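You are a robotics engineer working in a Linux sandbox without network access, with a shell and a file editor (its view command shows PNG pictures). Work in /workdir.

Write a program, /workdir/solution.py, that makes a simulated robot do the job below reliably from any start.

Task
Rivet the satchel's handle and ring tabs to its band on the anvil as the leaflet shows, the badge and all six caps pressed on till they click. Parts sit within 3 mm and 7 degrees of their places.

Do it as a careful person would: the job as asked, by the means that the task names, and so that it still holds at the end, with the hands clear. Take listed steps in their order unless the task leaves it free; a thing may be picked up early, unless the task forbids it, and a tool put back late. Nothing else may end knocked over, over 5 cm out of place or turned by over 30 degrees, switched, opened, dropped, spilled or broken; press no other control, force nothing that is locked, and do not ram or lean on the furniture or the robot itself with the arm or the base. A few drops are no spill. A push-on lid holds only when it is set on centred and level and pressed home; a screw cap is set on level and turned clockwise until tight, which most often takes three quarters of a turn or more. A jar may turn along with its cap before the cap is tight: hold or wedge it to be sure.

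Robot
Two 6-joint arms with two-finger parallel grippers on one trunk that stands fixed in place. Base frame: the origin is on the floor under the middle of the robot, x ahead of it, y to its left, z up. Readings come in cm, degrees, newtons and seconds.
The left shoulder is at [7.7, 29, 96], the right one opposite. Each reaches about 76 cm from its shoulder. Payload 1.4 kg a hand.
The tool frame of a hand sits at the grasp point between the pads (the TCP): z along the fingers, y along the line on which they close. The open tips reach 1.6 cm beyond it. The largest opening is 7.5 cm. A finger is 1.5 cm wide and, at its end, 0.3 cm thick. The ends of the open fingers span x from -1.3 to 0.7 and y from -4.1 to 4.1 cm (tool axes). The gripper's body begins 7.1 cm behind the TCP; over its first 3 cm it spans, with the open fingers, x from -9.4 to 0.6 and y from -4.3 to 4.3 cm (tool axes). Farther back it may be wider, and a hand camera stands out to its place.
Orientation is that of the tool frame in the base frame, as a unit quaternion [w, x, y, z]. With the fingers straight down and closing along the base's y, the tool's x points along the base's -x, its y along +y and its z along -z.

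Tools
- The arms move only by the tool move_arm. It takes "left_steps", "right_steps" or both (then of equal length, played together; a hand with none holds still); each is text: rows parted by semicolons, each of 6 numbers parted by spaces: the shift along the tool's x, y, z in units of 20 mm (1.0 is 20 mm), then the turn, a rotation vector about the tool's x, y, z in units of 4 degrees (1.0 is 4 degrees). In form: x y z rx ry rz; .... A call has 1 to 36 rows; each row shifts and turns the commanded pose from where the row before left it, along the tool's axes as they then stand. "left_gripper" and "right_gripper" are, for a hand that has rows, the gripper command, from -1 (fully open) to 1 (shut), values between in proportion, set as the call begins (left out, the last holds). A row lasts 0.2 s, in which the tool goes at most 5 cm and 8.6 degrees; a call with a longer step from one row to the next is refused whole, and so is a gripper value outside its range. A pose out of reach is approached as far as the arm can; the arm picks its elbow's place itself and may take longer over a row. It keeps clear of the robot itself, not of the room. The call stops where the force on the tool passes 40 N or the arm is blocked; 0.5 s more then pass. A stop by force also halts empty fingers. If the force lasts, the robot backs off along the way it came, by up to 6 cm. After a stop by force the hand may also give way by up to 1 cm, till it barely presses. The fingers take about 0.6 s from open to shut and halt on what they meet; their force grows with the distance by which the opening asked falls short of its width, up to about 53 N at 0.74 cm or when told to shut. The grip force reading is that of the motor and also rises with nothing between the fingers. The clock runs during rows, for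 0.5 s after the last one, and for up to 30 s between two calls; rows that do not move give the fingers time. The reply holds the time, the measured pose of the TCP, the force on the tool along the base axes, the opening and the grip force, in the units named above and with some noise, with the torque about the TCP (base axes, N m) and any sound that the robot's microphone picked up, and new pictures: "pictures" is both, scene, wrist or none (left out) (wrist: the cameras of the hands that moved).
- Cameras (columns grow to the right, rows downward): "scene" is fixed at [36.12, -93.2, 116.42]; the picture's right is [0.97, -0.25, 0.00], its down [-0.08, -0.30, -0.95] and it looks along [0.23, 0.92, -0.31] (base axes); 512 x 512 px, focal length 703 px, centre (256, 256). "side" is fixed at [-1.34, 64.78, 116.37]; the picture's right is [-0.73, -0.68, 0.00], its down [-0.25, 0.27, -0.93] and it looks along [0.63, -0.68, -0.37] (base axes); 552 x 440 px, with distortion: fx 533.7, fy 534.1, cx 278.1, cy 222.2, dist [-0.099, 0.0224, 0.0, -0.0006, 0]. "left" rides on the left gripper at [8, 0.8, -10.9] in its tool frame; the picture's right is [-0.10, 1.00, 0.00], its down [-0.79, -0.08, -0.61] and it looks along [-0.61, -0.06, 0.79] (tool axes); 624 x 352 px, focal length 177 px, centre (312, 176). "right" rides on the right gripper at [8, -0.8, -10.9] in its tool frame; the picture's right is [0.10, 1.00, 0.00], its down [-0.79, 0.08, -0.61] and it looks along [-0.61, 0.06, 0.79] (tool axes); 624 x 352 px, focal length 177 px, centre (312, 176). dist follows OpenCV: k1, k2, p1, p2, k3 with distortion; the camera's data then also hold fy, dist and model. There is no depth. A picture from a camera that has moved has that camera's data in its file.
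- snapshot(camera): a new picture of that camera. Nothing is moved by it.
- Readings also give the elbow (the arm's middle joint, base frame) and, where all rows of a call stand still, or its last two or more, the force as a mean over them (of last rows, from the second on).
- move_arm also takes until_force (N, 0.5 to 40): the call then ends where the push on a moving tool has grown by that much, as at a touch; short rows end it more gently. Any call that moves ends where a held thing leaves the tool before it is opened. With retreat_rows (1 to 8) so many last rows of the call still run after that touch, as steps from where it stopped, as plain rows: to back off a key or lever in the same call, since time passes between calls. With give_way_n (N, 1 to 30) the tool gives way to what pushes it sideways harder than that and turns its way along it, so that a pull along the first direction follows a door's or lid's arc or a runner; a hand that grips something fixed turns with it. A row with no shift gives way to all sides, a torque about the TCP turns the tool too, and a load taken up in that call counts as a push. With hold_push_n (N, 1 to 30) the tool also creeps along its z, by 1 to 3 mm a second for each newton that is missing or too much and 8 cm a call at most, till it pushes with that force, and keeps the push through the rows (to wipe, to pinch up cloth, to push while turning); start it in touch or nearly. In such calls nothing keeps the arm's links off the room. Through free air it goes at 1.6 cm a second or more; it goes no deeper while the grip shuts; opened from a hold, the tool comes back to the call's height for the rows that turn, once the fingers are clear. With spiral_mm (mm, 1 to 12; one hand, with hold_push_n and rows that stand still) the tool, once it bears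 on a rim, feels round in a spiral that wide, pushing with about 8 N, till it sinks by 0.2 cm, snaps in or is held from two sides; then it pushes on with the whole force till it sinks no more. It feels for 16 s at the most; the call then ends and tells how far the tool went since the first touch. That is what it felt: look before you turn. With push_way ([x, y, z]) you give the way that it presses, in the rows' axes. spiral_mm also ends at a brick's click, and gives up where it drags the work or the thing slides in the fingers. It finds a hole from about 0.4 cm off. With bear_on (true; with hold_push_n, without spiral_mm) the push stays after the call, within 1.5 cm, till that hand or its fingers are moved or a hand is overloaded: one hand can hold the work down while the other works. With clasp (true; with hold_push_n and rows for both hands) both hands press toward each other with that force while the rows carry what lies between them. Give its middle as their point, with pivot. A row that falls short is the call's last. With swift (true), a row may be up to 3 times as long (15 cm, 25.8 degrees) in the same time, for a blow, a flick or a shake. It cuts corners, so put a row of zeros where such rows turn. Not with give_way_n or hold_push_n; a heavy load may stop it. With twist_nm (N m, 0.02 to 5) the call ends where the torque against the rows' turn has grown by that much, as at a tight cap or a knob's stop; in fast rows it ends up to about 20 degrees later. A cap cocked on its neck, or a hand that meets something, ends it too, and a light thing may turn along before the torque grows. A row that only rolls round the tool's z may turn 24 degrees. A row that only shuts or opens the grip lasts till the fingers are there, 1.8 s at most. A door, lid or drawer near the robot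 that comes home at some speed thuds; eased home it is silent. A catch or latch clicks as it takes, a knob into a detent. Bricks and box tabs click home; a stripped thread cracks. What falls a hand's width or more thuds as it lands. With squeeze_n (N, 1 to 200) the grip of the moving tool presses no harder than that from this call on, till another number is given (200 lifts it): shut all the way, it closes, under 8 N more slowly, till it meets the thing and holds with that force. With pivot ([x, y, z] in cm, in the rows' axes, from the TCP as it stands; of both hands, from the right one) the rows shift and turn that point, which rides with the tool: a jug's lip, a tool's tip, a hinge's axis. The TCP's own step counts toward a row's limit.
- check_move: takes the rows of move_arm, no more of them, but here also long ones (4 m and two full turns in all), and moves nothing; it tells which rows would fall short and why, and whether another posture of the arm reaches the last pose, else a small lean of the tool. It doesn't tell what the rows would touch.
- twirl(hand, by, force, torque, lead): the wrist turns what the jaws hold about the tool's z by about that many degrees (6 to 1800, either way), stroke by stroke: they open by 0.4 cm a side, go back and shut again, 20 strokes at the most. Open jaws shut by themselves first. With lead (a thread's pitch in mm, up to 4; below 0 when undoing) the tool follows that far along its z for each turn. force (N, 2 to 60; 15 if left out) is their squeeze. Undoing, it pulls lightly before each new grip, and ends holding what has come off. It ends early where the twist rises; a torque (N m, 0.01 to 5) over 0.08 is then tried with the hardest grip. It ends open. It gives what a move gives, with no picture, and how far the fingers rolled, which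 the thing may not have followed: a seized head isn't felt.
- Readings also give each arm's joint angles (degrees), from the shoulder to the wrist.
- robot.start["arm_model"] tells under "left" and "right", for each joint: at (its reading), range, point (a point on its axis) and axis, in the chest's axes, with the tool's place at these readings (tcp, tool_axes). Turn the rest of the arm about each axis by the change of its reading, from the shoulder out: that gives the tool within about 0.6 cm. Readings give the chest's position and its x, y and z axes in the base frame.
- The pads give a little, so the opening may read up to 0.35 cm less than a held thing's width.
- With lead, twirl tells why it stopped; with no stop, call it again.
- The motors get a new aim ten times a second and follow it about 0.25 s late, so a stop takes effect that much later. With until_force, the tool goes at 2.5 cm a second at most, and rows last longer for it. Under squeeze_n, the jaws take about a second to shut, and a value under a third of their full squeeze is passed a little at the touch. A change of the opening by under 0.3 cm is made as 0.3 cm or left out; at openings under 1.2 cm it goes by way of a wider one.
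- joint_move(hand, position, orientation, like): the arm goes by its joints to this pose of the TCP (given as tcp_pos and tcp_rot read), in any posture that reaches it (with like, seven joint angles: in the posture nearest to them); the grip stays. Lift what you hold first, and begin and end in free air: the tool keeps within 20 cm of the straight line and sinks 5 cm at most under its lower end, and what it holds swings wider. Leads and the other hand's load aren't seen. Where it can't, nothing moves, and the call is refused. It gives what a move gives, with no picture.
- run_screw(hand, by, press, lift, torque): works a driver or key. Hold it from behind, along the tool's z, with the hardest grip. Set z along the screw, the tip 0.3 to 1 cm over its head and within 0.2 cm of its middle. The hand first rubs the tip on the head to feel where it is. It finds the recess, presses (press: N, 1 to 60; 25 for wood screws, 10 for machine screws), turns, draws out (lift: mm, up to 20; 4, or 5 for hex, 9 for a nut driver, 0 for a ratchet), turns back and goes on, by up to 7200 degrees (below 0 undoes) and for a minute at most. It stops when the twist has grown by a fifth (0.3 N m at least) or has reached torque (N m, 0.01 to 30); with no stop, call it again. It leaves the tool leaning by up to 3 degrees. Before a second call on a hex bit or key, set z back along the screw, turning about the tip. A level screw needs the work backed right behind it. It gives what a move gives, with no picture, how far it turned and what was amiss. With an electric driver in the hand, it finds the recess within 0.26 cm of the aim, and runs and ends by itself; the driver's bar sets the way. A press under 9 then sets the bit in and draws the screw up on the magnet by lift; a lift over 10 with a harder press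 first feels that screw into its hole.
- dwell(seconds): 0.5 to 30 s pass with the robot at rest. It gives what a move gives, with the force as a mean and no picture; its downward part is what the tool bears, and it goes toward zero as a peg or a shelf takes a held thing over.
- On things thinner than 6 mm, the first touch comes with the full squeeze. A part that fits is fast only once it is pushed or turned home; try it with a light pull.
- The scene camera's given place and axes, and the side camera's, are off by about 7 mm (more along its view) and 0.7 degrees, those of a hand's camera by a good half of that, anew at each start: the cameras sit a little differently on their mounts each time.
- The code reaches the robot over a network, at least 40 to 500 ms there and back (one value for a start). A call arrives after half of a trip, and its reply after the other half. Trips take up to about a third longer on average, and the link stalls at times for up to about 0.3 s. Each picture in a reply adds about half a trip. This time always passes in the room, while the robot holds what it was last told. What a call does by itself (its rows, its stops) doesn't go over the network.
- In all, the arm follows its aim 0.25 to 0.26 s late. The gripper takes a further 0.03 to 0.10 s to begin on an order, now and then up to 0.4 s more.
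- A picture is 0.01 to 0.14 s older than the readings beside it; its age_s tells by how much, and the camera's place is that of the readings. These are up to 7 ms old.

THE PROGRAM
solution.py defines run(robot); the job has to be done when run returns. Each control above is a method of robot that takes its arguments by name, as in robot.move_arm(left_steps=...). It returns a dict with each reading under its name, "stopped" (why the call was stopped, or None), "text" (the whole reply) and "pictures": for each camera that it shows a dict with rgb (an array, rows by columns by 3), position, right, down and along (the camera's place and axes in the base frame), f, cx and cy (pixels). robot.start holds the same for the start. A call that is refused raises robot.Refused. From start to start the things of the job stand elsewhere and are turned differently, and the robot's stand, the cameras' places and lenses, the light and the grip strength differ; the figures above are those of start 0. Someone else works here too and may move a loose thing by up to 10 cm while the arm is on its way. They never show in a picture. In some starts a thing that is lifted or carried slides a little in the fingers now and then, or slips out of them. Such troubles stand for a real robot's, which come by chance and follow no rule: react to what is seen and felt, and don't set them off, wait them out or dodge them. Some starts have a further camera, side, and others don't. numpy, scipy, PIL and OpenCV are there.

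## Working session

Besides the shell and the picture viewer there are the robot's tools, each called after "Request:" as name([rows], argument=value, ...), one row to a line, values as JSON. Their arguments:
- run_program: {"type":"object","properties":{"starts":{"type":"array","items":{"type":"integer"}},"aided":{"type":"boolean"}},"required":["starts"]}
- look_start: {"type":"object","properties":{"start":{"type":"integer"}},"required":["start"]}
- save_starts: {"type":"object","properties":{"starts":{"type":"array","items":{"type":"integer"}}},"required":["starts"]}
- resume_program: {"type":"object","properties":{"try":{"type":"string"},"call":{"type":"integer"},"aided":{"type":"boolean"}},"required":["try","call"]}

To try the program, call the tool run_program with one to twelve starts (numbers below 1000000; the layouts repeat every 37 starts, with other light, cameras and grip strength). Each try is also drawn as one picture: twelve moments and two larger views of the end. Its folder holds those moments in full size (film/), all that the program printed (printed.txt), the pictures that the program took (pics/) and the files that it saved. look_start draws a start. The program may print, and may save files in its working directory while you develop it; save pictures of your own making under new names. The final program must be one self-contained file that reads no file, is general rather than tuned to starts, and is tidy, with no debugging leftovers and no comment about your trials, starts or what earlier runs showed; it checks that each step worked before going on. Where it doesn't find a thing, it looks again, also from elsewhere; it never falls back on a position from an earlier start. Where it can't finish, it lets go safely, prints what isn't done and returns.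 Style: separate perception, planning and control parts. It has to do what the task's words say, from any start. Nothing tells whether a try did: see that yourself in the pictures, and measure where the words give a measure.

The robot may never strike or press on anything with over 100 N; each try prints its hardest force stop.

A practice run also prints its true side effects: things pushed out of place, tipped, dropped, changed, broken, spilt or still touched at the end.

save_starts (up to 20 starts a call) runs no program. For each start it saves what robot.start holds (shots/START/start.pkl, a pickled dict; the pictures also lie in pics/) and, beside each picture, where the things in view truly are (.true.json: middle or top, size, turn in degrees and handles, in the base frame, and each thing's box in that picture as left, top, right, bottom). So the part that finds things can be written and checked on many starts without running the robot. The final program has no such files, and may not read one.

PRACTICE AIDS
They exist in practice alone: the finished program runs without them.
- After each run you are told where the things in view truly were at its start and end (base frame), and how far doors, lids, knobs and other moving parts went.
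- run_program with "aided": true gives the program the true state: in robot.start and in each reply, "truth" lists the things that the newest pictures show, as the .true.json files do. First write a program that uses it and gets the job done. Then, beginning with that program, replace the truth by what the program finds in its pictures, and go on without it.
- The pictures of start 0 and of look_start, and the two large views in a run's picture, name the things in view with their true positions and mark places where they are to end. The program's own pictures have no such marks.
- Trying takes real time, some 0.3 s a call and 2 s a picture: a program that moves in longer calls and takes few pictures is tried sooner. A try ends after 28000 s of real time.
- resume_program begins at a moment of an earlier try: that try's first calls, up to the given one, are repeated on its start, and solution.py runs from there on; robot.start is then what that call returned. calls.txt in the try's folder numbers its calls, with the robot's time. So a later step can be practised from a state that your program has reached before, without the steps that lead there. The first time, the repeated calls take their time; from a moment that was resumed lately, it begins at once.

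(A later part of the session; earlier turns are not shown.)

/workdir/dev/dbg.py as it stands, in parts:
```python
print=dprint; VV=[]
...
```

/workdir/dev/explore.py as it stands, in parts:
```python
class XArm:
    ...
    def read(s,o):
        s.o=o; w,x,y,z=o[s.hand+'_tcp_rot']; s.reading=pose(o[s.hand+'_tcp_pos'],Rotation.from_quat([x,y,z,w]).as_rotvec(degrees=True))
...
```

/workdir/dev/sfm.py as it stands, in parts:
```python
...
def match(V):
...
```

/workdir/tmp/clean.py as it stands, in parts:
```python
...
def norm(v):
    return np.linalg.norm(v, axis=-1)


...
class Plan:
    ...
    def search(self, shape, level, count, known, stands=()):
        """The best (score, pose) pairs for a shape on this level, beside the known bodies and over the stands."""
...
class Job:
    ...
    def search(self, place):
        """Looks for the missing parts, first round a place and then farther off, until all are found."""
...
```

```bash
cd /workdir && cat src/40_arm.py; python3 - <<'E'
import glob,re
import numpy as np
# big in-hand changes in all recent runs
for f in sorted(glob.glob('/workdir/runs/0[456]*/dev.txt')):
    L=open(f).read().split('\n'); cur=''
    for i,l in enumerate(L):
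        if l.startswith(('PLAN','RELAY')): cur=l[:60]
        m=re.match(r'\s+in hand (\[[^\]]*\]) \[([^\]]*)\] w (\S+)(.*)',l)
        if m:
            t=np.array(m.group(2).split(),float)
            if len(t)==6 and (np.linalg.norm(t[:3])>0.3 or np.linalg.norm(t[3:])>6):
                print(f[14:-8],i,cur[:22],m.group(1),t,m.group(4)[:50])
E
```

```text
# =============================================================================================
# Control
# =============================================================================================


class FellShort(Trouble):
    """The robot has not let an arm get to where it was sent."""


class Arm:
    """Moves one arm. Targets are true poses of the fingers; aims are poses as the motors read them."""

    COMPLIANCE = np.array([0.65, 0.65, 0.67, 4.9, 4.7, 4.7])  # degrees per N m
    BACKLASH = np.array([0.11, 0, 0, 0, 0, 0])  # of the joints that no weight holds to one side
    MOST_LAG = 10.8  # an arm whose shoulder trails its aim by much more is stopped as blocked
    PRESSES = (20, 25, 29, 33, 37)  # in N

    def __init__(self, robot, hand):
        self.robot, self.hand = robot, hand
        self.eye = Eye(hand, robot.start)
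        self.kinematics = self.eye.kinematics
        self.drift = np.zeros(6)  # the slack of the joints in the latest picture
        self.joints = self.kinematics.joints(read_tool(robot.start, hand))
        self.snaps = 0
        self.note(robot.start)
        self.aim = self.kinematics.tool(self.joints)
        self.lead = np.eye(4)  # from the aim, as it is counted here, to what the motors are really told

    def note(self, reply):
        self.reply = reply
        motors = self.kinematics.joints(read_tool(reply, self.hand))
        self.eye.lash = np.clip(self.joints - motors, -self.BACKLASH, self.BACKLASH)
        self.joints = motors + self.eye.lash
        self.opening = reply[self.hand + "_grip_width"]
        self.force = np.array(reply.get(self.hand + "_mean force", reply[self.hand + "_ft_force"]))
        self.snaps += any(line.startswith("heard") and ("snap" in line or "click" in line)
                          for line in reply.get("text", "").splitlines())

    @property
    def fingers(self):
        return self.eye.fingers(self.joints + self.drift)

    def command(self, target):
        """The aim at which an arm without friction would have its fingers at the target."""
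        return self.kinematics.tool(self.eye.joints_for(target) - self.drift)

    def row(self, aim):
        """The row that takes the aim there, rounded as the robot rounds it."""
        step = inverse(self.aim) @ aim
        shift, turn = step[:3, 3].round(2), turn_of(step).round(2)
        if max(norm(shift), norm(turn)) < 0.025:
            return "0 0 0 0 0 0"
        self.aim = self.aim @ pose(shift, turn)
        return " ".join("%g" % value for value in np.r_[shift / 2, turn / 4])

    def play(self, aims, rest=2, opening=None, look=False, **options):
        """Plays the aims, one a row, and rests for some rows; tells whether all were played."""
        aims = [*aims, *[aims[-1] if aims else self.aim] * rest]
        if opening is not None:
            options[self.hand + "_gripper"] = float(np.clip(1 - opening / 3.75, -1, 1))
        for first in range(0, len(aims), 36):
            if look and first + 36 >= len(aims):
                options["pictures"] = "wrist"
            start = self.aim
            options[self.hand + "_steps"] = ";".join(self.row(aim) for aim in aims[first:first + 36])
            try:
                self.note(self.robot.move_arm(**options))
            except self.robot.Refused as refusal:
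                self.aim = start
                raise Trouble("a move was refused: %s" % refusal)
            if self.reply["stopped"] or "out of reach" in self.reply["text"]:
                self.aim = self.kinematics.tool(self.joints)
                if self.reply["stopped"]:  # the motors are now told just this pose
                    self.aim = inverse(self.lead) @ self.aim
                return False
        return True

    def recount(self, twist):
        """Counts the aim as lying elsewhere by this twist, so that later moves end less far by it."""
        aim = nudged(self.aim, twist)
        self.lead, self.aim = self.lead @ self.aim @ inverse(aim), aim

    def follow(self, gain):
        """Counts the aim as being nearer to where the arm is, so that later moves make up for its lag."""
        self.recount(gain * twist_between(self.aim, self.kinematics.tool(self.joints)))

    def line(self, start, end, pace=1.0):
        """Aims that lead from start to end in a straight line; pace is in cm a row."""
        twist = twist_between(start, end)
        count = int(max(norm(twist[:3]) / pace, norm(twist[3:]) / 7.5)) + 1
        return [nudged(start, twist * (k + 1) / count) for k in range(count)]

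    def raised(self, aim, floor, corners):
        """The aim lifted until these corners of the tool frame are above the floor, drawn in if
        that is out of reach, and kept off the trunk."""
        lowest = apply(self.eye.fingers(self.kinematics.joints(aim)), corners)[:, 2].min()
        aim = shifted(aim, max(floor - lowest, 0) * Z)
        inward = unit((self.kinematics.base - aim[:3, 3]) * [1, 1, 0])
        for _ in range(40):
            if self.kinematics.joints(aim)[2] < 30:
                aim = shifted(aim, 0.25 * inward)
            elif self.kinematics.trunk_gap(aim) < 2:
                aim = shifted(aim, (0.25, 0, 0.15))
            else:
                break
        return aim

    def route(self, start, end, floor, corners):
        """Aims that lead up, across with all joints turning evenly, and down."""
        twist = twist_between(start, end)
        if norm(twist[:2]) < 1.5 and norm(twist[3:]) < 8:
            return self.line(start, end)
        first, last = self.kinematics.joints(start), self.kinematics.joints(end)
        count = int(max(norm(twist[:3]) / 3, norm(twist[3:]) / 6, abs(last - first).max() / 6)) + 2
        across = [self.raised(self.kinematics.tool(joints), floor, corners) for joints in np.linspace(first, last, count)]
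        aims = self.line(start, across[0], 2.0) + across[:1]
        for aim in across[1:] + across[-1:]:
            aims += self.line(aims[-1], aim, 4.5)
        return aims + self.line(aims[-1], end, 1.5)

    def travel(self, target, floor, corners, **options):
        """Goes to the target by way of the floor; the fingers open or shut only once they are up there."""
        up = self.raised(self.aim, floor, corners)
        if abs(options.get("opening", self.opening) - self.opening) > 0.5 and up[2, 3] > self.aim[2, 3] + 1:
            self.play(self.line(self.aim, up, 2.0), rest=0)
        if not self.play(self.route(self.aim, self.command(target), floor, corners), **options):
            print('TRAVEL', said(self))  #D
            raise (Trouble if self.reply["stopped"] else FellShort)("the %s arm was stopped on its way" % self.hand)

    def can_travel(self, targets, floor, corners):
        """Whether the robot would let the arm travel to these targets, one after the other."""
        start, rows = self.aim, []
        for target in targets:
            aims = self.route(self.aim, self.command(target), floor, corners)
            samples = np.linspace(0, len(aims) - 1, 36 // len(targets)).round().astype(int)
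            rows += [self.row(aims[k]) for k in np.unique(samples)]
        self.aim = start
        text = self.robot.check_move(**{self.hand + "_steps": ";".join(rows)})["text"]
        if "short" in text: print('  refused', self.hand, text[:150])  #D
        return "short" not in text

    def reach(self, target, gain=0.0, pace=0.5, **options):
        """Goes straight to the target, making up for this share of the present lag."""
        self.follow(gain)
        return self.play(self.line(self.aim, self.command(target), pace), **options)

    def settle(self, target, across, height=0.08, tries=8):
        """Shifts about until the fingertips are near their place at the target, or meet something;
        returns how far they are from there."""
        for attempt in range(tries + 1):
            error = apply(self.fingers, FINGER_END * Z) - apply(target, FINGER_END * Z)
            slack = 1 + 0.1 * attempt
            near = norm(error[:2]) < across * slack and abs(error[2]) < height * slack
            if near or attempt == tries or norm(self.force) > 7:
                return norm(error)
            self.reach(target, 0.5)

    def lift(self, height):
        """Goes up, and also forward if the trunk is in the way."""
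        if not self.play(self.line(self.aim, shifted(self.aim, height * Z), 0.5)) and "body" in self.reply["text"]:
            self.play(self.line(self.aim, shifted(self.aim, (5, 0, height)), 0.5))

    def back_off(self):
        """Takes the fingers off what they lean on. The aim goes too high at first, as friction holds them back."""
        up = shifted(self.aim, 4 * Z)
        self.play([*self.line(self.aim, up, 0.8), *self.line(up, shifted(up, -1.5 * Z), 0.5)])

    def grip(self, opening, squeeze=200, **options):
        """Shuts or opens the fingers and gives them time."""
        self.play([], rest=8 if opening == 0 else 4, opening=opening, squeeze_n=squeeze, **options)

    def pushing(self, target, point, force):
        """The aim at which the fingers stay at the target while they push down on a point."""
        joints = self.eye.joints_for(target) - self.drift
        _, axes, pivots = self.kinematics.chain(joints)
        torques = np.cross(axes, point - self.eye.errors[16:] - pivots) @ (-0.01 * force * Z)
        return self.kinematics.tool(joints + self.COMPLIANCE * torques)

    def touch(self, target, point, force, clear=0.3, **options):
        """Hops onto the target and leans lightly on a point there. The aim hops much higher than
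        the fingers do, as friction holds them back both ways. Tells whether that went smoothly."""
        top, above, down = (self.command(shifted(target, height * Z)) for height in (clear + 1.1, clear, 0))
        rise = shifted(self.aim, max(top[2, 3] - self.aim[2, 3], 0) * Z)
        return self.play([*self.line(self.aim, rise, 0.8), *self.line(rise, top, 0.5), *self.line(top, above, 0.6),
                          *self.line(above, down, 0.2), *self.line(down, self.pushing(target, point, force), 0.3)],
                         **options)

    def strength(self, target, point):
        """The hardest push on a point that keeps the shoulder's lag within its limit."""
        idle, loaded = (self.kinematics.joints(self.lead @ self.pushing(target, point, force))[1] for force in (0, 20))
        return 20 * (self.joints[1] + self.MOST_LAG - idle) / (loaded - idle)

    def press(self, target, point, leeway):
        """Presses on a point, harder each time and at last for longer, until something snaps or the
        fingers have moved by the leeway; tells whether it has snapped."""
        snaps, most = self.snaps, min(self.strength(target, point), self.PRESSES[-1])
        for force in (*(each for each in self.PRESSES if each < most), most):
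            aims, held = [self.aim], (force - 2, force) * 3 * int(force == most)
            for each in (*np.arange(3, min(force, 20), 3), force, force, *held, force / 2, force / 4, 2):
                aims += self.line(aims[-1], self.pushing(target, point, each), 3.5)
            self.play(aims[1:], squeeze_n=200)
            print('   press %d' % force, self.fingers[:3, 3] - target[:3, 3], self.force, 'most %.1f' % most, len(aims), said(self))  #D
            if self.snaps > snaps or self.reply["stopped"] or norm((self.fingers - target)[:3, 3]) > leeway:
                break
        self.last_force = force  #D
        return self.snaps > snaps

    def allow_for(self, error):
        """Makes later moves end less far by this twist, as far as it is level and small."""
        limits = np.array([0.2, 0.2, 0, 0, 0, 0.6])
        self.recount(np.clip(error, -limits, limits))

    def view(self):
        if self.hand not in self.reply["pictures"]:
            self.play([], rest=1, look=True)
        return View(self.eye, self.reply)
040_start0 199 PLAN badge at 0.0 cm f [0.94, 0.94, 1.0, 0.94] [-0.19  0.01  0.28  0.02 -0.24  0.03]  None
040_start0 314 PLAN badge at 0.0 cm f [0.94, 0.94, 1.0, 1.0] [ 0.21 -0.   -0.29  0.03  0.13  0.02]  None
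040_start0 389 PLAN badge at 0.0 cm f [0.93, 0.93, 1.0, 0.93] [-0.28  0.01  0.41 -0.01  0.03 -0.05]  None
040_start0 407 PLAN badge at 0.0 cm f [0.3, 0.25, 0.5, 0.62] [ 1.550e+00 -0.000e+00 -4.600e-01  1.000e-02  2.688e+01 -2.000e-02]  None
040_start0 438 PLAN badge at 0.0 cm f [0.0, 0.0, 0.0, 0.33] [ 6.000e-02  1.000e-02  9.800e-01  6.000e-02 -2.987e+01 -0.000e+00]  None
040_start0 439 PLAN badge at 0.0 cm f [0.14, 1.0, 0.0, 0.0] [-0.98  0.   -1.05  0.06 18.27 -0.  ]  None
040_start1 122 PLAN post at -12.1 cm  [0.12, 0.0, 0.62, 0.12] [ 0.74 -0.02 -0.81 -0.45  0.64  0.  ]  T-est [ 0.68 -0.49 -0.72] t0/0
040_start1 123 PLAN post at -12.1 cm  [0.69, 1.0, 1.0, 0.83] [-0.72 -0.01  1.   -0.01 -0.05  0.  ]  T-est [0.64 0.22 0.41] t1/0
040_start1 624 PLAN badge at 0.0 cm f [0.88, 1.0, 1.0, 1.0] [-0.03  0.    0.21  0.04  8.82  0.13]  None
040_start13 240 PLAN badge at 0.0 cm f [0.45, 1.0, 1.0, 1.0] [-0.7   0.01 -0.33  0.05 -0.43  0.01]  None
040_start13 361 RELAY ring tab [61.9   [0.8, 0.88, 0.77, 0.78] [ 0.38 -0.02 -0.18 -0.11 18.21  0.23]  T-est [ 0.11 -0.31  0.26] t1/18
040_start13 484 PLAN cap at -9.6 cm fr [0.64, 1.0, 0.71, 0.92] [-0.24 -0.    0.7   0.05  0.24 -0.  ]  T-est [-0.05 -0.45  0.13] t21/2
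040_start13 485 PLAN cap at -9.6 cm fr [0.58, 1.0, 1.0, 0.56] [-0.71  0.01  1.    0.09  0.73  0.  ]  T-est [-1.16  0.83  0.05] t0/0
040_start16 36 PLAN post at 12.1 cm f [0.22, 0.6, 0.65, 0.45] [ 0.71 -0.01  0.6  -0.09  0.01 -0.  ]  T-est [1.64 0.34 0.57] t0/0
040_start16 37 PLAN post at 12.1 cm f [0.12, 1.0, 0.89, 1.0] [-0.84  0.   -0.23  0.01  0.64  0.  ]  T-est [0.49 0.1  0.51] t0/0
040_start2 431 PLAN handle at 0.0 cm  [0.24, 0.57, 0.49, 0.39] [-0.22 -0.01 -1.34 -0.26  9.56 -0.82]  T-est [ 1.52  0.04 -1.01] t1/9
040_start2 432 PLAN handle at 0.0 cm  [0.72, 0.32, 0.41, 0.35] [-0.2  -0.02  0.35  0.22 -2.37 -1.37]  T-est [ 1.46 -0.06 -0.85] t8/2
040_start2 436 PLAN handle at 0.0 cm  [0.63, 0.58, 0.45, 0.59] [ 0.07  0.01 -0.33 -0.04  1.    0.96]  T-est [ 1.69  0.1  -1.07] t6/2
040_start2 440 PLAN handle at 0.0 cm  [0.55, 0.55, 0.6, 0.51] [ 1.09 -0.03 -0.88  0.98  5.45 -0.86]  T-est [ 1.93 -1.19 -1.24] t4/3
040_start2 442 PLAN handle at 0.0 cm  [0.47, 0.53, 0.55, 0.49] [-0.22  0.02 -0.75  0.97 -1.31 -0.7 ]  T-est [ 2.07 -1.46 -1.78] t5/1
040_start2 444 PLAN handle at 0.0 cm  [0.55, 0.6, 0.54, 0.64] [ 0.03 -0.06  0.39  0.67  0.15 -0.32]  T-est [ 2.07 -1.23 -1.39] t5/0
040_start2 451 PLAN handle at 0.0 cm  [0.24, 0.47, 0.28, 0.35] [ 0.04  0.01 -0.6  -0.07  7.73 -0.53]  T-est [ 1.75 -0.96 -1.51] t13/8
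040_start2 453 PLAN handle at 0.0 cm  [0.14, 0.28, 0.23, 0.29] [ 0.22 -0.01 -0.02  0.46  6.97 -0.07]  T-est [ 1.59 -0.81 -1.14] t13/8
040_start2 455 PLAN handle at 0.0 cm  [0.18, 0.28, 0.45, 0.25] [-0.15  0.05 -0.66  0.69 10.62 -1.42]  T-est [ 1.68 -0.74 -1.35] t13/11
040_start2 459 PLAN handle at 0.0 cm  [0.58, 0.89, 0.0, 0.71] [ 0.78  0.   -0.2  -0.25  2.83 -0.38]  T-est [ 0.73 -1.75 -0.3 ] t13/2
040_start3 161 PLAN strip at 0.0 cm f [0.94, 0.94, 0.94, 0.81] [ 0.03 -0.    0.38 -0.06 -0.4   0.13]  T-est [ 0.85 -0.29 -0.03] t0/0
040_start3 294 PLAN handle at 0.0 cm  [0.12, 0.23, 0.22, 0.18] [ 1.15  0.04 -1.04 -0.34  4.46 -0.53]  T-est [ 1.62  1.46 -0.23] t1/4
040_start3 295 PLAN handle at 0.0 cm  [0.2, 0.26, 0.25, 0.23] [ 0.93  0.01 -0.32  0.04 -4.78 -0.42]  T-est [1.78 2.58 0.26] t4/4
040_start3 296 PLAN handle at 0.0 cm  [0.22, 0.25, 0.29, 0.35] [ 1.13  0.04 -0.86  0.21 -6.52 -0.23]  T-est [ 2.44  4.08 -0.03] t0/5
040_start4 277 PLAN badge at 0.0 cm f [0.62, 0.79, 0.75, 0.62] [-0.93 -0.01  1.2  -0.12 -3.    0.03]  None
040_start4 278 PLAN badge at 0.0 cm f [0.73, 0.73, 0.8, 0.73] [-0.51  0.    0.79 -0.06 -0.17  0.02]  None
040_start4 280 PLAN badge at 0.0 cm f [0.0, 0.39, 0.32, 0.33] [-1.14e+00 -1.00e-02 -1.13e+00 -1.00e-02 -3.00e+01  1.00e-02]  None
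040_start5 210 PLAN badge at 0.0 cm f [0.31, 0.62, 0.59, 0.61] [-0.47  0.    0.14  0.03 -2.81 -0.03]  None
040_start5 221 PLAN badge at 0.0 cm f [0.65, 0.75, 0.62, 0.75] [ 3.700e-01  0.000e+00 -6.100e-01 -1.000e-02  2.996e+01  1.000e-02]  None
040_start8 51 PLAN post at 7.5 cm fr [0.12, 0.0, 0.0, 0.5] [ 0.26  0.   -0.43  0.    0.13  0.  ]  T-est [ 0.94 -0.53 -0.29] t3/0
040_start8 240 PLAN badge at 0.0 cm f [0.92, 1.0, 0.95, 0.96] [ 0.09  0.   -0.04  0.06  8.8   0.16]  None
040_start8 393 PLAN handle at 0.0 cm  [0.41, 0.59, 0.55, 0.52] [ 0.82 -0.02 -0.87 -1.2  11.49  0.68]  T-est [ 1.04 -1.22 -0.09] t0/11
040_start8 394 PLAN handle at 0.0 cm  [0.72, 0.62, 0.59, 0.61] [-0.09 -0.01  0.3  -0.32 -0.94 -0.43]  T-est [ 0.92 -1.14  0.23] t11/0
040_start8 395 PLAN handle at 0.0 cm  [0.55, 0.59, 0.64, 0.61] [-0.56  0.01 -0.37  0.95  6.98 -0.89]  T-est [ 0.84 -0.54 -0.35] t9/6
040_start8 396 PLAN handle at 0.0 cm  [0.36, 0.54, 0.67, 0.64] [ 0.2   0.05 -0.94 -0.83  3.61  0.56]  T-est [ 0.93 -0.88 -0.86] t3/2
040_start8 398 PLAN handle at 0.0 cm  [0.66, 0.57, 0.48, 0.47] [ 0.2  -0.04 -0.22  0.58  1.69  0.14]  T-est [ 1.02 -1.01 -0.81] t3/1
040_start8 400 PLAN handle at 0.0 cm  [0.39, 0.6, 0.63, 0.58] [ 0.55 -0.08 -0.32  1.24  2.83 -0.83]  T-est [ 1.05 -1.39 -0.51] t3/0
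040_start8 404 PLAN handle at 0.0 cm  [0.53, 0.31, 0.69, 0.56] [ 0.9   0.02  0.24 -0.71  4.93  1.17]  T-est [ 0.97 -1.53  0.37] t4/4
040_start8 406 PLAN handle at 0.0 cm  [0.21, 0.59, 0.44, 0.44] [-0.17  0.07 -0.3  -1.43  2.92  2.15]  T-est [ 1.01 -1.36  0.1 ] t2/4
040_start9 179 PLAN ring tab at 12.1  [0.0, 0.2, 0.62, 0.0] [-8.700e-01 -2.000e-02  6.400e-01 -1.600e-01 -2.704e+01 -1.000e-02]  T-est [ 0.33 -0.72  0.3 ] t1/27
040_start9 180 PLAN ring tab at 12.1  [0.53, 0.97, 0.92, 0.97] [ 0.9   0.   -0.81 -0.24 24.94 -0.13]  T-est [ 0.86 -0.42 -0.26] t27/25
040_start9 182 PLAN ring tab at 12.1  [0.83, 0.88, 0.84, 0.9] [ 4.000e-01 -2.000e-02  2.700e-01  1.800e-01  3.022e+01  2.000e-02]  T-est [ 0.32 -0.43  0.63] t2/28
040_start9 192 PLAN ring tab at -12.1 [0.93, 0.94, 0.98, 0.93] [ 0.04  0.02  0.49 -0.09  0.19  0.06]  T-est [ 0.24 -0.27  0.14] t0/0
040_start9 203 PLAN handle at 0.0 cm  [0.71, 0.94, 0.97, 0.95] [ 0.21 -0.01  0.31 -0.27  5.01 -0.75]  T-est [ 0.48 -0.44  0.53] t0/4
042_start0 107 PLAN post at -9.6 cm f [0.25, 0.38, 0.75, 0.67] [ 0.1  -0.   -0.42 -0.03  0.42 -0.  ]  T-est [ 0.86  1.15 -0.18] t0/0
042_start16 257 PLAN band at 0.0 cm fr [0.9, 0.89, 0.89, 0.89] [-0.11 -0.04  0.44 -0.43 -5.92  0.09]  T-est [0.68 0.34 0.16] t8/5
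042_start16 460 PLAN handle at 0.0 cm  [0.62, 0.75, 0.77, 0.76] [-0.35  0.    0.12 -0.06 -8.   -0.25]  T-est [ 0.62 -0.03  0.42] t3/8
042_start16 463 PLAN handle at 0.0 cm  [0.41, 0.78, 0.83, 0.7] [-0.55  0.01  0.52 -0.8  -4.39  0.2 ]  T-est [0.6  0.14 0.82] t3/4
042_start16 603 PLAN cap at 7.5 cm fro [0.64, 0.62, 1.0, 0.79] [-0.42 -0.    0.8  -0.    0.47  0.  ]  T-est [0.73 0.35 0.19] t7/0
042_start2 438 PLAN badge at 0.0 cm f [0.65, 0.95, 0.95, 0.96] [-0.27 -0.03  0.44  0.03 11.87  0.37]  None
042_start2 444 PLAN badge at 0.0 cm f [1.0] [0.29 0.02 0.16 0.14 0.14 0.24]  None
042_start21 589 PLAN post at -7.5 cm f [0.25, 0.56, 0.38, 0.0] [ 0.7   0.   -1.22  0.03  0.   -0.  ]  T-est [ 0.36  0.94 -1.26] t1/0
042_start21 605 PLAN post at -7.5 cm f [0.12, 0.12, 0.12, 0.5] [ 0.39  0.   -1.02  0.01 -0.09 -0.  ]  T-est [ 0.35  0.86 -1.1 ] t0/0
042_start25 65 PLAN post at 12.1 cm f [0.35, 0.86, 0.87, 0.93] [-0.91 -0.01  0.6  -0.05 -0.27 -0.  ]  T-est [-0.23  1.72 -0.32] t1/0
042_start25 518 RELAY ring tab [64.2 - [0.79, 0.91, 0.86, 0.89] [ 0.28  0.03  0.33  0.22 21.64 -0.25]  T-est [0.2  0.16 0.48] t0/22
042_start25 588 PLAN ring tab at 12.1  [0.67, 0.95, 0.94, 0.66] [ 0.29 -0.04 -0.39 -0.05 10.93  0.49]  T-est [ 0.24  0.28 -0.03] t1/10
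042_start3 120 PLAN post at -9.6 cm f [0.55, 0.8, 0.55, 1.0] [-0.65  0.    1.09  0.03 -0.07 -0.  ]  T-est [ 0.06 -0.66  0.88] t0/0
042_start3 387 PLAN handle at 0.0 cm  [0.63, 0.67, 0.71, 0.73] [-5.400e-01 -1.000e-02 -5.200e-01 -1.000e-01 -1.108e+01  4.000e-01]  T-est [ 1.08  0.09 -0.07] t4/9
042_start3 390 PLAN handle at 0.0 cm  [0.4, 0.44, 0.53, 0.44] [ 0.26  0.    0.63  0.66 -8.77  0.04]  T-est [1.09 0.88 0.32] t10/6
042_start3 393 PLAN handle at 0.0 cm  [0.3, 0.53, 0.52, 0.49] [ 1.310e+00  1.000e-02 -3.900e-01 -4.100e-01  1.079e+01 -7.000e-02]  T-est [ 1.49  2.15 -0.23] t16/10
042_start3 395 PLAN handle at 0.0 cm  [0.21, 0.35, 0.29, 0.34] [ 1.47  0.   -0.66 -0.73 11.52  0.71]  T-est [ 1.54  3.06 -0.38] t19/10
042_start3 396 PLAN handle at 0.0 cm  [0.21, 0.49, 0.44, 0.4] [ -1.03   0.04   1.14   0.79 -12.26  -0.87]  T-est [0.91 1.69 0.94] t20/12
042_start3 399 PLAN handle at 0.0 cm  [0.33, 0.61, 0.64, 0.67] [ -0.84   0.02   0.45   0.61 -11.84  -0.14]  T-est [1.06 1.5  0.93] t19/14
042_start3 402 PLAN handle at 0.0 cm  [0.43, 0.57, 0.57, 0.57] [-0.65 -0.02  1.01  0.01  1.2   0.06]  T-est [0.71 1.57 1.61] t17/3
042_start3 414 PLAN handle at 0.0 cm  [0.57, 0.64, 0.7, 0.66] [-1.060e+00 -1.000e-02 -2.200e-01 -1.700e-01 -1.163e+01  1.600e-01]  T-est [ 1.18 -0.25 -0.54] t3/10
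042_start3 417 PLAN handle at 0.0 cm  [0.53, 0.61, 0.57, 0.6] [0.8  0.02 0.67 0.54 4.8  0.12]  T-est [0.9  0.04 0.22] t7/2
042_start3 420 PLAN handle at 0.0 cm  [0.45, 0.6, 0.57, 0.59] [ 0.74  0.03 -0.07 -0.09  6.49 -0.6 ]  T-est [0.93 0.45 0.5 ] t4/7
042_start3 422 PLAN handle at 0.0 cm  [0.55, 0.74, 0.71, 0.76] [ -1.06  -0.02   0.16   0.26 -11.54   0.63]  T-est [ 0.99 -0.15  0.24] t6/10
042_start9 414 PLAN ring tab at 12.1  [0.73, 0.79, 0.84, 0.89] [ 7.100e-01 -1.000e-02 -4.000e-01  3.000e-02  2.809e+01  1.400e-01]  T-est [ 0.89 -0.39  0.29] t1/27
042_start9 459 PLAN cap at 12.1 cm fr [0.5, 0.89, 0.5, 0.82] [ 0.32 -0.   -0.4  -0.01  0.04  0.  ]  T-est [ 0.61 -0.76 -0.31] t0/0
042_start9 529 PLAN cap at 7.5 cm fro [0.38, 0.5, 0.75, 0.25] [ 0.47  0.01 -0.71  0.02  0.01  0.  ]  T-est [ 0.88  0.45 -0.14] t2/0
042_start9 543 PLAN cap at 7.5 cm fro [0.48, 0.86, 0.79, 0.68] [-0.6   0.    1.01  0.01  0.47 -0.  ]  T-est [ 0.56 -0.38  0.09] t1/0
042_start9 545 PLAN cap at 7.5 cm fro [0.38, 0.78, 0.5, 0.5] [ 0.65 -0.   -1.01 -0.03  0.06 -0.  ]  T-est [ 0.9   0.53 -0.31] t1/0
045_start3 274 PLAN badge at 0.0 cm f [0.68, 1.0, 1.0, 1.0] [ 1.000e-02 -0.000e+00  1.900e-01  1.000e-02  1.609e+01 -2.000e-02]  None
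046_start42 180 PLAN strip at 0.0 cm f [0.25, 0.64, 0.53, 0.58] [-1.07 -0.   -0.27 -0.13  1.4   0.17]  T-est [ 0.39  0.62 -1.12] t2/1
046_start42 186 PLAN strip at 0.0 cm f [0.55, 0.73, 0.81, 0.46] [-0.31  0.01 -0.34  0.67 -0.93 -0.58]  T-est [ 0.4   0.34 -1.32] t4/2
046_start42 189 PLAN strip at 0.0 cm f [0.5, 0.79, 0.29, 0.43] [-0.62 -0.   -0.64  0.44 -3.    0.01]  T-est [ 0.46  0.22 -2.21] t1/2
046_start42 190 PLAN strip at 0.0 cm f [0.49, 0.62, 0.6, 0.8] [-0.29  0.02 -0.32 -0.07 -1.41 -0.37]  T-est [ 0.37  0.18 -2.58] t0/2
046_start48 577 PLAN badge at 0.0 cm f [0.67, 0.93, 0.87, 0.75] [ 0.78 -0.   -1.22  0.01  5.16 -0.02]  None
046_start48 582 PLAN badge at 0.0 cm f [0.07, 0.93, 0.93, 0.87] [-0.21 -0.   -0.25  0.02 -3.   -0.  ]  None
046_start65 479 PLAN handle at 0.0 cm  [0.36, 0.52, 0.62, 0.6] [-0.47  0.02  0.17  0.3  -7.06 -0.02]  T-est [-0.07  0.43  0.4 ] t4/4
046_start65 482 PLAN handle at 0.0 cm  [0.37, 0.57, 0.68, 0.57] [-0.39 -0.04  0.33  1.67 -9.05 -0.42]  T-est [-0.05  0.6   0.97] t9/4
047_start99 283 PLAN post at 7.5 cm fr [0.17, 0.91] [-0.36  0.01 -0.07  0.    1.24 -0.  ]  T-est [0.16 0.91 0.04] t5/1
048_start57 256 PLAN handle at 0.0 cm  [0.47, 0.6, 0.62, 0.54] [-0.29  0.25  0.03 -3.15 -4.41  1.41]  T-est [ 0.62 -0.48 -0.52] t0/5
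049_start136 473 RELAY ring tab [56.2   [0.48, 0.81, 0.82, 0.68] [ 1.07 -0.   -0.65  0.73 26.56  0.3 ]  T-est [0.56 0.15 0.03] t0/26
049_start136 491 PLAN ring tab at 12.1  [0.56, 0.9, 0.9, 0.87] [ 0.31 -0.03 -0.16  0.98 10.17  0.24]  T-est [-0.21  0.83  0.2 ] t1/9
053_start106 303 PLAN ring tab at -12.1 [0.55, 0.96, 0.94, 0.87] [ 0.35 -0.02 -0.4   2.33 12.58  0.32]  None
060_start169 168 PLAN strip at 0.0 cm f [0.81] [ 0.01 -0.01 -0.3  -0.    1.71 -0.04]  None
060_start169 169 PLAN strip at 0.0 cm f [0.63, 0.95, 0.96, 0.91] [-0.14 -0.   -1.5  -0.01  8.57  0.02]  None
060_start169 173 PLAN strip at 0.0 cm f [0.97] [-0.15  0.   -0.88 -0.    5.08  0.02]  None
060_start169 194 PLAN strip at 0.0 cm f [0.95] [-0.12  0.03  0.34 -0.08 -2.5   0.2 ]  None
060_start169 195 PLAN strip at 0.0 cm f [0.98] [ 0.1  -0.03 -0.3   0.07  2.15 -0.23]  None
060_start169 196 PLAN strip at 0.0 cm f [0.99] [ 0.19 -0.01 -0.88  0.05  6.23 -0.08]  None
060_start169 200 PLAN strip at 0.0 cm f [0.96] [ 0.11  0.04 -0.97  0.04  6.78  0.25]  None
060_start169 224 PLAN strip at 0.0 cm f [0.26, 0.67, 0.51, 0.57] [-0.32 -0.   -0.41 -0.    8.02 -0.08]  None
060_start169 232 PLAN strip at 0.0 cm f [0.19, 0.52, 0.6, 0.27] [-0.65 -0.03 -1.04 -0.23 10.08 -0.3 ]  None
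060_start169 236 PLAN strip at 0.0 cm f [0.41, 0.69, 0.85, 0.61] [ 0.63  0.03  0.82  0.22 -6.64  0.24]  None
060_start169 258 PLAN strip at 0.0 cm f [0.4, 0.72, 0.61, 0.72] [-0.2  -0.01 -0.43  0.18 -4.1   0.09]  None
060_start169 303 PLAN strip at 0.0 cm f [0.81] [ 0.13  0.02 -0.34  0.04  1.85  0.12]  None
060_start169 304 PLAN strip at 0.0 cm f [0.73, 0.79, 0.78, 0.74] [ 0.1  -0.05 -0.41  0.19  2.16 -0.18]  None
060_start169 305 PLAN strip at 0.0 cm f [0.65, 0.79, 0.6, 0.8] [ 0.12 -0.05 -0.85  0.11  4.81 -0.23]  None
060_start169 309 PLAN strip at 0.0 cm f [0.9] [-0.04  0.   -0.45 -0.02  2.49 -0.01]  None
060_start169 311 PLAN strip at 0.0 cm f [0.74, 0.74, 0.69, 0.71] [ 0.01 -0.01 -0.32  0.    1.85 -0.04]  None
060_start169 312 PLAN strip at 0.0 cm f [0.9] [-0.01 -0.01 -0.34 -0.01  1.95 -0.07]  None
060_start169 334 PLAN strip at 0.0 cm f [0.94] [ 0.02 -0.01 -0.39  0.01  2.23 -0.05]  None
060_start169 335 PLAN strip at 0.0 cm f [0.74, 0.94, 0.86, 0.89] [-0.05 -0.01 -0.55  0.    3.03 -0.04]  None
060_start169 337 PLAN strip at 0.0 cm f [0.84] [-0.03 -0.01 -0.43  0.01  2.4  -0.03]  None
060_start169 338 PLAN strip at 0.0 cm f [0.97] [-0.06  0.   -0.58 -0.02  3.26 -0.03]  None
060_start169 474 PLAN strip at 0.0 cm f [0.87] [ 0.13  0.01 -0.68 -0.15  5.8   0.08]  None
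060_start169 478 PLAN strip at 0.0 cm f [0.85] [ 0.1  -0.01 -0.68 -0.11  6.01 -0.07]  None
061_start188 291 PLAN handle at 0.0 cm  [0.79] [ 0.31 -0.02 -0.18 -0.82  4.95 -1.02]  None
061_start196 248 PLAN ring tab at 12.1  [0.65, 0.92, 0.88, 0.88] [ 0.31  0.06 -0.15 -2.34 10.75 -0.23]  None
061_start207 276 PLAN ring tab at -12.1 [0.59, 0.9, 0.81, 0.81] [ 0.54 -0.04 -0.29  1.28 18.6   0.23]  None
061_start208 276 PLAN ring tab at -12.1 [0.84] [ 0.3  -0.11  0.06  3.19  3.73 -0.25]  None
061_start216 258 PLAN ring tab at 12.1  [0.61, 0.87, 0.7, 0.82] [ 4.10e-01  2.00e-02 -1.00e-02 -3.30e-01  1.53e+01 -1.00e-02]  None
```

```bash
cd /workdir && cat > tmp/g2.py <<'E'
import glob,re
import numpy as np
np.set_printoptions(precision=2,suppress=True,linewidth=200)
n=0
for f in sorted(glob.glob('/workdir/runs/0[456]*/dev.txt')):
    L=open(f).read().split('\n'); cur=''; first=False
    for i,l in enumerate(L):
        if l.startswith(('PLAN','RELAY')): cur=l; k=0
        if 'ring tab' not in cur or 'swivel' in cur: continue
        m=re.match(r'\s+in hand (\[[^\]]*\]) \[([^\]]*)\] w (\S+)(.*)',l)
        if m:
            k+=1
            t=np.array(m.group(2).split(),float)
            if k==1:
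                n+=1
                tt=re.search(r't(\d+)/(\d+)',l); tl=re.search(r'tilt (\d+)',cur).group(1)
                if abs(t[4])>2.5 or np.linalg.norm(t[:3])>.15 or (tt and int(tt.group(1))>3): print(f[14:-8],i,'tilt',tl,m.group(1),t,m.group(3),m.group(4)[:50])
print(n)
E
python3 tmp/g2.py; grep -n -A12 "PLAN ring tab at 12.1" runs/061_start216/dev.txt | cut -c1-170 | head -60;  grep -n -A22 "PLAN ring tab at 12.1" runs/061_start196/dev.txt | cut -c1-170 | head -30; grep -n -B12 -A8 "TROUBLE" runs/061_start215/dev.txt | cut -c1-170
```

```text
040_start9 179 tilt 35 [0.0, 0.2, 0.62, 0.0] [ -0.87  -0.02   0.64  -0.16 -27.04  -0.01] 0.32  T-est [ 0.33 -0.72  0.3 ] t1/27
042_start25 588 tilt 50 [0.67, 0.95, 0.94, 0.66] [ 0.29 -0.04 -0.39 -0.05 10.93  0.49] 0.34  T-est [ 0.24  0.28 -0.03] t1/10
047_start82 298 tilt 0 [0.89] [ 0.24 -0.01  0.04 -0.08  4.17  0.14] 0.33  T-est [ 0.95 -0.51  0.05] t1/4
048_start54 264 tilt 35 [0.81] [ 0.06  0.01 -0.07 -0.08  2.76  0.04] 2.92  T-est [ 0.   -0.09 -0.1 ] t1/2
049_start123 385 tilt 30 [0.88] [-0.04 -0.01  0.02 -0.04 -1.65 -0.17] 0.32  T-est [-0.03 -0.01  0.32] t4/1
049_start136 464 tilt 45 [0.55, 0.76, 0.75, 0.66] [ 0.05  0.05  0.02 -0.56 -1.28  0.14] 0.31  T-est [-0.47  0.67  0.05] t5/0
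049_start136 473 tilt 30 [0.48, 0.81, 0.82, 0.68] [ 1.07 -0.   -0.65  0.73 26.56  0.3 ] 0.31  T-est [0.56 0.15 0.03] t0/26
049_start136 491 tilt 50 [0.56, 0.9, 0.9, 0.87] [ 0.31 -0.03 -0.16  0.98 10.17  0.24] 0.34  T-est [-0.21  0.83  0.2 ] t1/9
060_start159 281 tilt 53 [0.93] [ 0.12  0.   -0.13 -0.15  5.34  0.02] 0.33  None
061_start196 248 tilt 53 [0.65, 0.92, 0.88, 0.88] [ 0.31  0.06 -0.15 -2.34 10.75 -0.23] 0.32  None
061_start207 276 tilt 45 [0.59, 0.9, 0.81, 0.81] [ 0.54 -0.04 -0.29  1.28 18.6   0.23] 0.32  None
128
250:PLAN ring tab at 12.1 cm f ring tab [65.2  7.1 74. ]->[56.5 21.3 77.1] left cost 2.0 tilt 45->45 az -4->0 at [ 1.6 -0.1  1.8]
251- seen [ 0.03  0.05 -0.01  0.    0.   -0.57] [0.96] None
252-  belies 80 0.95
253- at grasp err [ 0.01 -0.05 -0.06  0.25 -0.05 -0.  ] [-0.71  0.4   0.12]
254- shut w 0.35 of 0.34 []
255-  in hand [ 0.   -0.14  0.    0.    0.    0.  ] w 0.35 None
256-  belies 0 0.00
257-  in hand [0.93] [-0.01  0.   -0.02  0.34  0.47 -0.03] w 0.35 None
258-  in hand [0.85] [ 0.03 -0.    0.    0.11 -0.13  0.13] w 0.35 None
259-  in hand [0.61, 0.87, 0.7, 0.82] [ 0.41  0.02 -0.01 -0.33 15.3  -0.01] w 0.35 None
260-   dab [-0.01  0.02 -0.69] seen [-0.28  0.07 -0.93  0.29 15.45  0.5 ] h 77.01 [ 1.1 -0.2  0.5]
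261-    ends [-0.33  0.06 -0.94 -0.33  0.06 -0.94]
262-  DABS ring tab left [-0.33  0.06 -0.94] 1
242:PLAN ring tab at 12.1 cm f ring tab [64.6 -5.3 74. ]->[47.  16.7 77.1] right cost 8.1 tilt 53->53 az 37->0 at [ 1.6 -0.1  1.8]
243- seen [-0.09 -0.12 -0.01 -0.    0.    1.13] [0.93] None
244-  belies 85 0.92
245- at grasp err [0.03 0.09 0.02 0.19 0.11 0.13] [-0.38 -0.28  0.05]
246- shut w 0.32 of 0.34 []
247-  in hand [-0.14  0.02  0.11  0.56 -0.   -1.29] w 0.32 None
248-  belies 63 0.78
249-  in hand [0.65, 0.92, 0.88, 0.88] [ 0.31  0.06 -0.15 -2.34 10.75 -0.23] w 0.32 None
250-  in hand [0.98] [-0.01 -0.01 -0.01 -0.33  0.65 -0.11] w 0.32 None
251-  in hand [0.93] [-0.03 -0.01  0.01 -0.53  0.14 -0.12] w 0.32 None
252-   dab [0.13 0.16 0.01] seen [ 0.07  0.21  0.12  0.62 -1.22 -0.3 ] h 78.24 [-0.8 -2.2  2.2]
253-    ends [0.11 0.16 0.07 0.11 0.16 0.07]
254-    tried [0.11 0.16 0.07]
255-  in hand [0.92] [-0.03  0.    0.02 -0.73  0.07 -0.15] w 0.32 None
256-   dab [-0.22 -0.05 -0.66] seen [-0.23  0.02 -0.63  0.38 -0.28  0.27] h 77.51 [0.4 1.1 1.2]
257-    ends [-0.22 -0.01 -0.65 -0.22 -0.01 -0.65]
258-  DABS ring tab right [-0.22 -0.01 -0.65] 2
259- RESULT ring tab at 12.1 cm f q 0.80 [ 0.01 -0.03 -0.   -0.33  0.76 -0.62] None call 433
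260-STEP DONE the ring tab at 12.1 cm from the anvil's middle call 433 real 1381
261-RELAY ring tab [69.3  8.8 74. ]->[37.1  6.6 74. ] left cost 13.2 tilt 45->45 az -31->45 at [1.2 0.  0.9] tilt 0 -> 0
262- seen [-0.15  0.1  -0.03 -0.   -0.   -0.1 ] [0.9] None
263-  belies 101 0.91
264- at grasp err [ 0.05  0.07  0.03 -0.05  0.19  0.02] [ 0.04 -0.07  0.68]
185- RESULT badge at 0.0 cm from  q 0.94 [ 0.04  0.02  0.03 -0.12 -0.89 -0.01] None call 371
186-PUSH badge [42.   9.1 77.2]->[42.   9.1 77.2] left cost 0.0 tilt 12->12 az -120->-120 at [-0.5  0.3  0.7] r 42
187-   on top [0.02 0.05 0.04] [-0.27  0.1   4.76] 0.28
188-   press 20 [0.06 0.06 0.03] [-1.03  0.6   3.  ] most 37.0 12 []
189-    HEARD heard: snap call 381
190-   press 25 [ 0.04  0.03 -0.07] [ 0.3  -0.46  2.06] most 37.0 13 ['heard: snap']
191-  SNAP badge True 25
192-  belies 284 0.93
193-STEP DONE the badge at 0.0 cm from the anvil's middle call 383 real 1154
194-PLAN ring tab at 12.1 cm f ring tab [29.2 22.3 74. ]->[42.2 21.  77.1] left cost 0.3 tilt 5->5 az -79->-0 at [ 1.6 -0.1  1.7]
195- seen [0. 0. 0. 0. 0. 0.] [0.0, 0.0, 0.05, 0.0] None
196-  belies 69 0.00
197:TROUBLE a ring tab is not where it should be call 386
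198-  cand ring tab 0 [(array([35., 22.]), 1.93)]
199-ANVIL [42.14  8.87 74.  ] 89.8 call 394 cpu 120 mem ['190668', '170688']
200-STOCK handle(51.0,12.2,74.0) ring tab(26.9,15.5,74.0) cap(49.9,-1.3,73.9) cap(29.2,5.3,74.0) cap(23.6,-17.8,74.1) cap(28.5,-6.8,74.0) cap(33.8,-3.7,74.0) cap(58.3,-12
201-PLAN ring tab at 12.1 cm f ring tab [35.  22.4 74. ]->[42.2 21.  77.1] left cost 0.0 tilt 5->5 az -80->-0 at [ 1.6 -0.1  1.7]
202- seen [ 0.05  0.06 -0.    0.   -0.    0.2 ] [0.94] None
203-  belies 66 0.94
204- at grasp err [-0.08  0.01 -0.03 -0.07  0.25 -0.05] [-0.43 -0.25  0.06]
205- shut w 0.33 of 0.34 []
```

```bash
cd /workdir && grep -h -c "" runs/0[456]*/dev.txt | wc -l; grep "^LOST\|held thing left" runs/0[456]*/dev.txt | cut -c1-200; for k in post cap strip band badge "ring tab" handle; do echo $k $(cat runs/0[456]*/dev.txt | grep -c "^\(PLAN\|RELAY\) $k"); done; ls -d runs/0[456]*/v | wc -l; du -sh runs; df -h /workdir | tail -1
```

```text
97
runs/040_start2/dev.txt:TRAVEL ['stopped in row 8 (left hand): the held thing left the tool; the commanded pose is now the measured one']
runs/040_start2/dev.txt:LOST strip 0.0 [51.67 26.44 85.53] [] T [52.3, 30.2, 76.3] y-21 t5
runs/040_start4/dev.txt:   press 20 [ 0.59 -0.16 -0.37] [ 1.2 -0.3  0.3] ['stopped in row 6 (right hand): the held thing left the tool; the commanded pose is now the measured one']
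runs/040_start4/dev.txt:LOST badge 0.51 [46.88 -8.04 81.29] [] None
runs/045_start3/dev.txt:TRAVEL ['stopped in row 31 (left hand): the held thing left the tool; the commanded pose is now the measured one']
runs/045_start3/dev.txt:LOST cap 0.0 [38.32 15.51 81.4 ] [] T [39.6, 15.0, 74.5] y-179 t0
runs/045_start6/dev.txt:TRAVEL ['stopped in row 5 (left hand): the held thing left the tool; the commanded pose is now the measured one']
runs/045_start6/dev.txt:LOST band 0.0 [40.8  35.72 85.49] [] T [39.5, 38.0, 76.2] y-12 t0
runs/045_start6/dev.txt:TRAVEL ['stopped in row 5 (right hand): the held thing left the tool; the commanded pose is now the measured one']
runs/045_start6/dev.txt:LOST cap 0.0 [56.3  -9.82 86.03] [] None
runs/045_start9/dev.txt:TRAVEL ['stopped in row 6 (left hand): the held thing left the tool; the commanded pose is now the measured one']
runs/045_start9/dev.txt:LOST cap 0.0 [54.62 12.76 88.13] [] T [47.6, 16.5, 78.0] y-41 t0
runs/046_start42/dev.txt:TRAVEL ['stopped in row 14 (left hand): the held thing left the tool; the commanded pose is now the measured one']
runs/046_start42/dev.txt:LOST strip 0.0 [55.52 27.3  80.77] [] T [61.9, 21.9, 76.1] y-56 t0
runs/046_start68/dev.txt:TRAVEL ['stopped in row 4 (left hand): the held thing left the tool; the commanded pose is now the measured one']
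runs/046_start68/dev.txt:LOST post 0.0 [45.67 14.2  85.98] [] T [46.6, 13.8, 74.8] y88 t0
runs/046_start68/dev.txt:TRAVEL ['stopped in row 4 (left hand): the held thing left the tool; the commanded pose is now the measured one']
runs/046_start68/dev.txt:LOST post 0.0 [48.11 15.58 85.57] [] T [49.0, 15.4, 74.8] y62 t0
runs/049_start79/dev.txt: shut w 0.00 of 3.92 ['stopped in row 3 (left hand): the held thing left the tool; the commanded pose is now the measured one']
runs/049_start85/dev.txt:TRAVEL ['stopped in row 24 (right hand): the held thing left the tool; the commanded pose is now the measured one']
runs/049_start85/dev.txt:LOST post 0.0 [ 51.02 -10.79  81.72] [] T [51.9, -15.9, 74.4] y-110 t105
runs/051_start67/dev.txt:LOST strip 0.0 [37.89 37.87 79.5 ] ['stopped in row 7 (left hand): the held thing left the tool; the commanded pose is now the measured one'] T [37.9, 37.8, 76.1] y-3 t0
runs/051_start67/dev.txt:XS SPIKE dab2 ['stopped in row 5 (left hand): the held thing left the tool; the commanded pose is now the measured one'] [42.51  8.89 79.75] call 659
runs/051_start67/dev.txt:TRAVEL ['stopped in row 15 (left hand): the held thing left the tool; the commanded pose is now the measured one']
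runs/051_start67/dev.txt:LOST badge 0.0 [31.86  8.97 85.88] [] None
runs/052_start71/dev.txt:TRAVEL ['stopped in row 6 (right hand): the held thing left the tool; the commanded pose is now the measured one']
runs/052_start71/dev.txt:LOST post 0.0 [41.78 -5.01 86.05] [] None
runs/052_start72/dev.txt:TRAVEL ['stopped in row 30 (right hand): the held thing left the tool; the commanded pose is now the measured one']
runs/052_start72/dev.txt:LOST post 0.0 [42.38 -9.55 85.77] [] None
runs/052_start73/dev.txt:LOST cap 0.0 [ 60.95 -12.13  76.81] [] None
runs/053_start110/dev.txt:TRAVEL ['stopped in row 19 (right hand): the held thing left the tool; the commanded pose is now the measured one']
runs/053_start110/dev.txt:LOST post 0.0 [ 42.52 -11.23  86.28] [] None
runs/053_start110/dev.txt:TRAVEL ['stopped in row 6 (right hand): the held thing left the tool; the commanded pose is now the measured one']
runs/053_start110/dev.txt:LOST cap 0.0 [51.76 -7.64 88.19] [] None
runs/057_start143/dev.txt:TRAVEL ['stopped in row 5 (left hand): the held thing left the tool; the commanded pose is now the measured one']
runs/057_start143/dev.txt:LOST band 0.0 [44.   31.11 85.4 ] [] None
runs/060_start169/dev.txt:LOST strip 0.0 [47.33  3.7  80.41] [] None
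runs/061_start206/dev.txt:TRAVEL ['stopped in row 4 (right hand): the held thing left the tool; the commanded pose is now the measured one']
runs/061_start206/dev.txt:LOST post 0.0 [ 29.82 -27.89  86.15] [] None
post 684
cap 408
strip 100
band 79
badge 153
ring tab 148
handle 70
91
25G	runs
/dev/vda        252G   27G   55G  34% /
```

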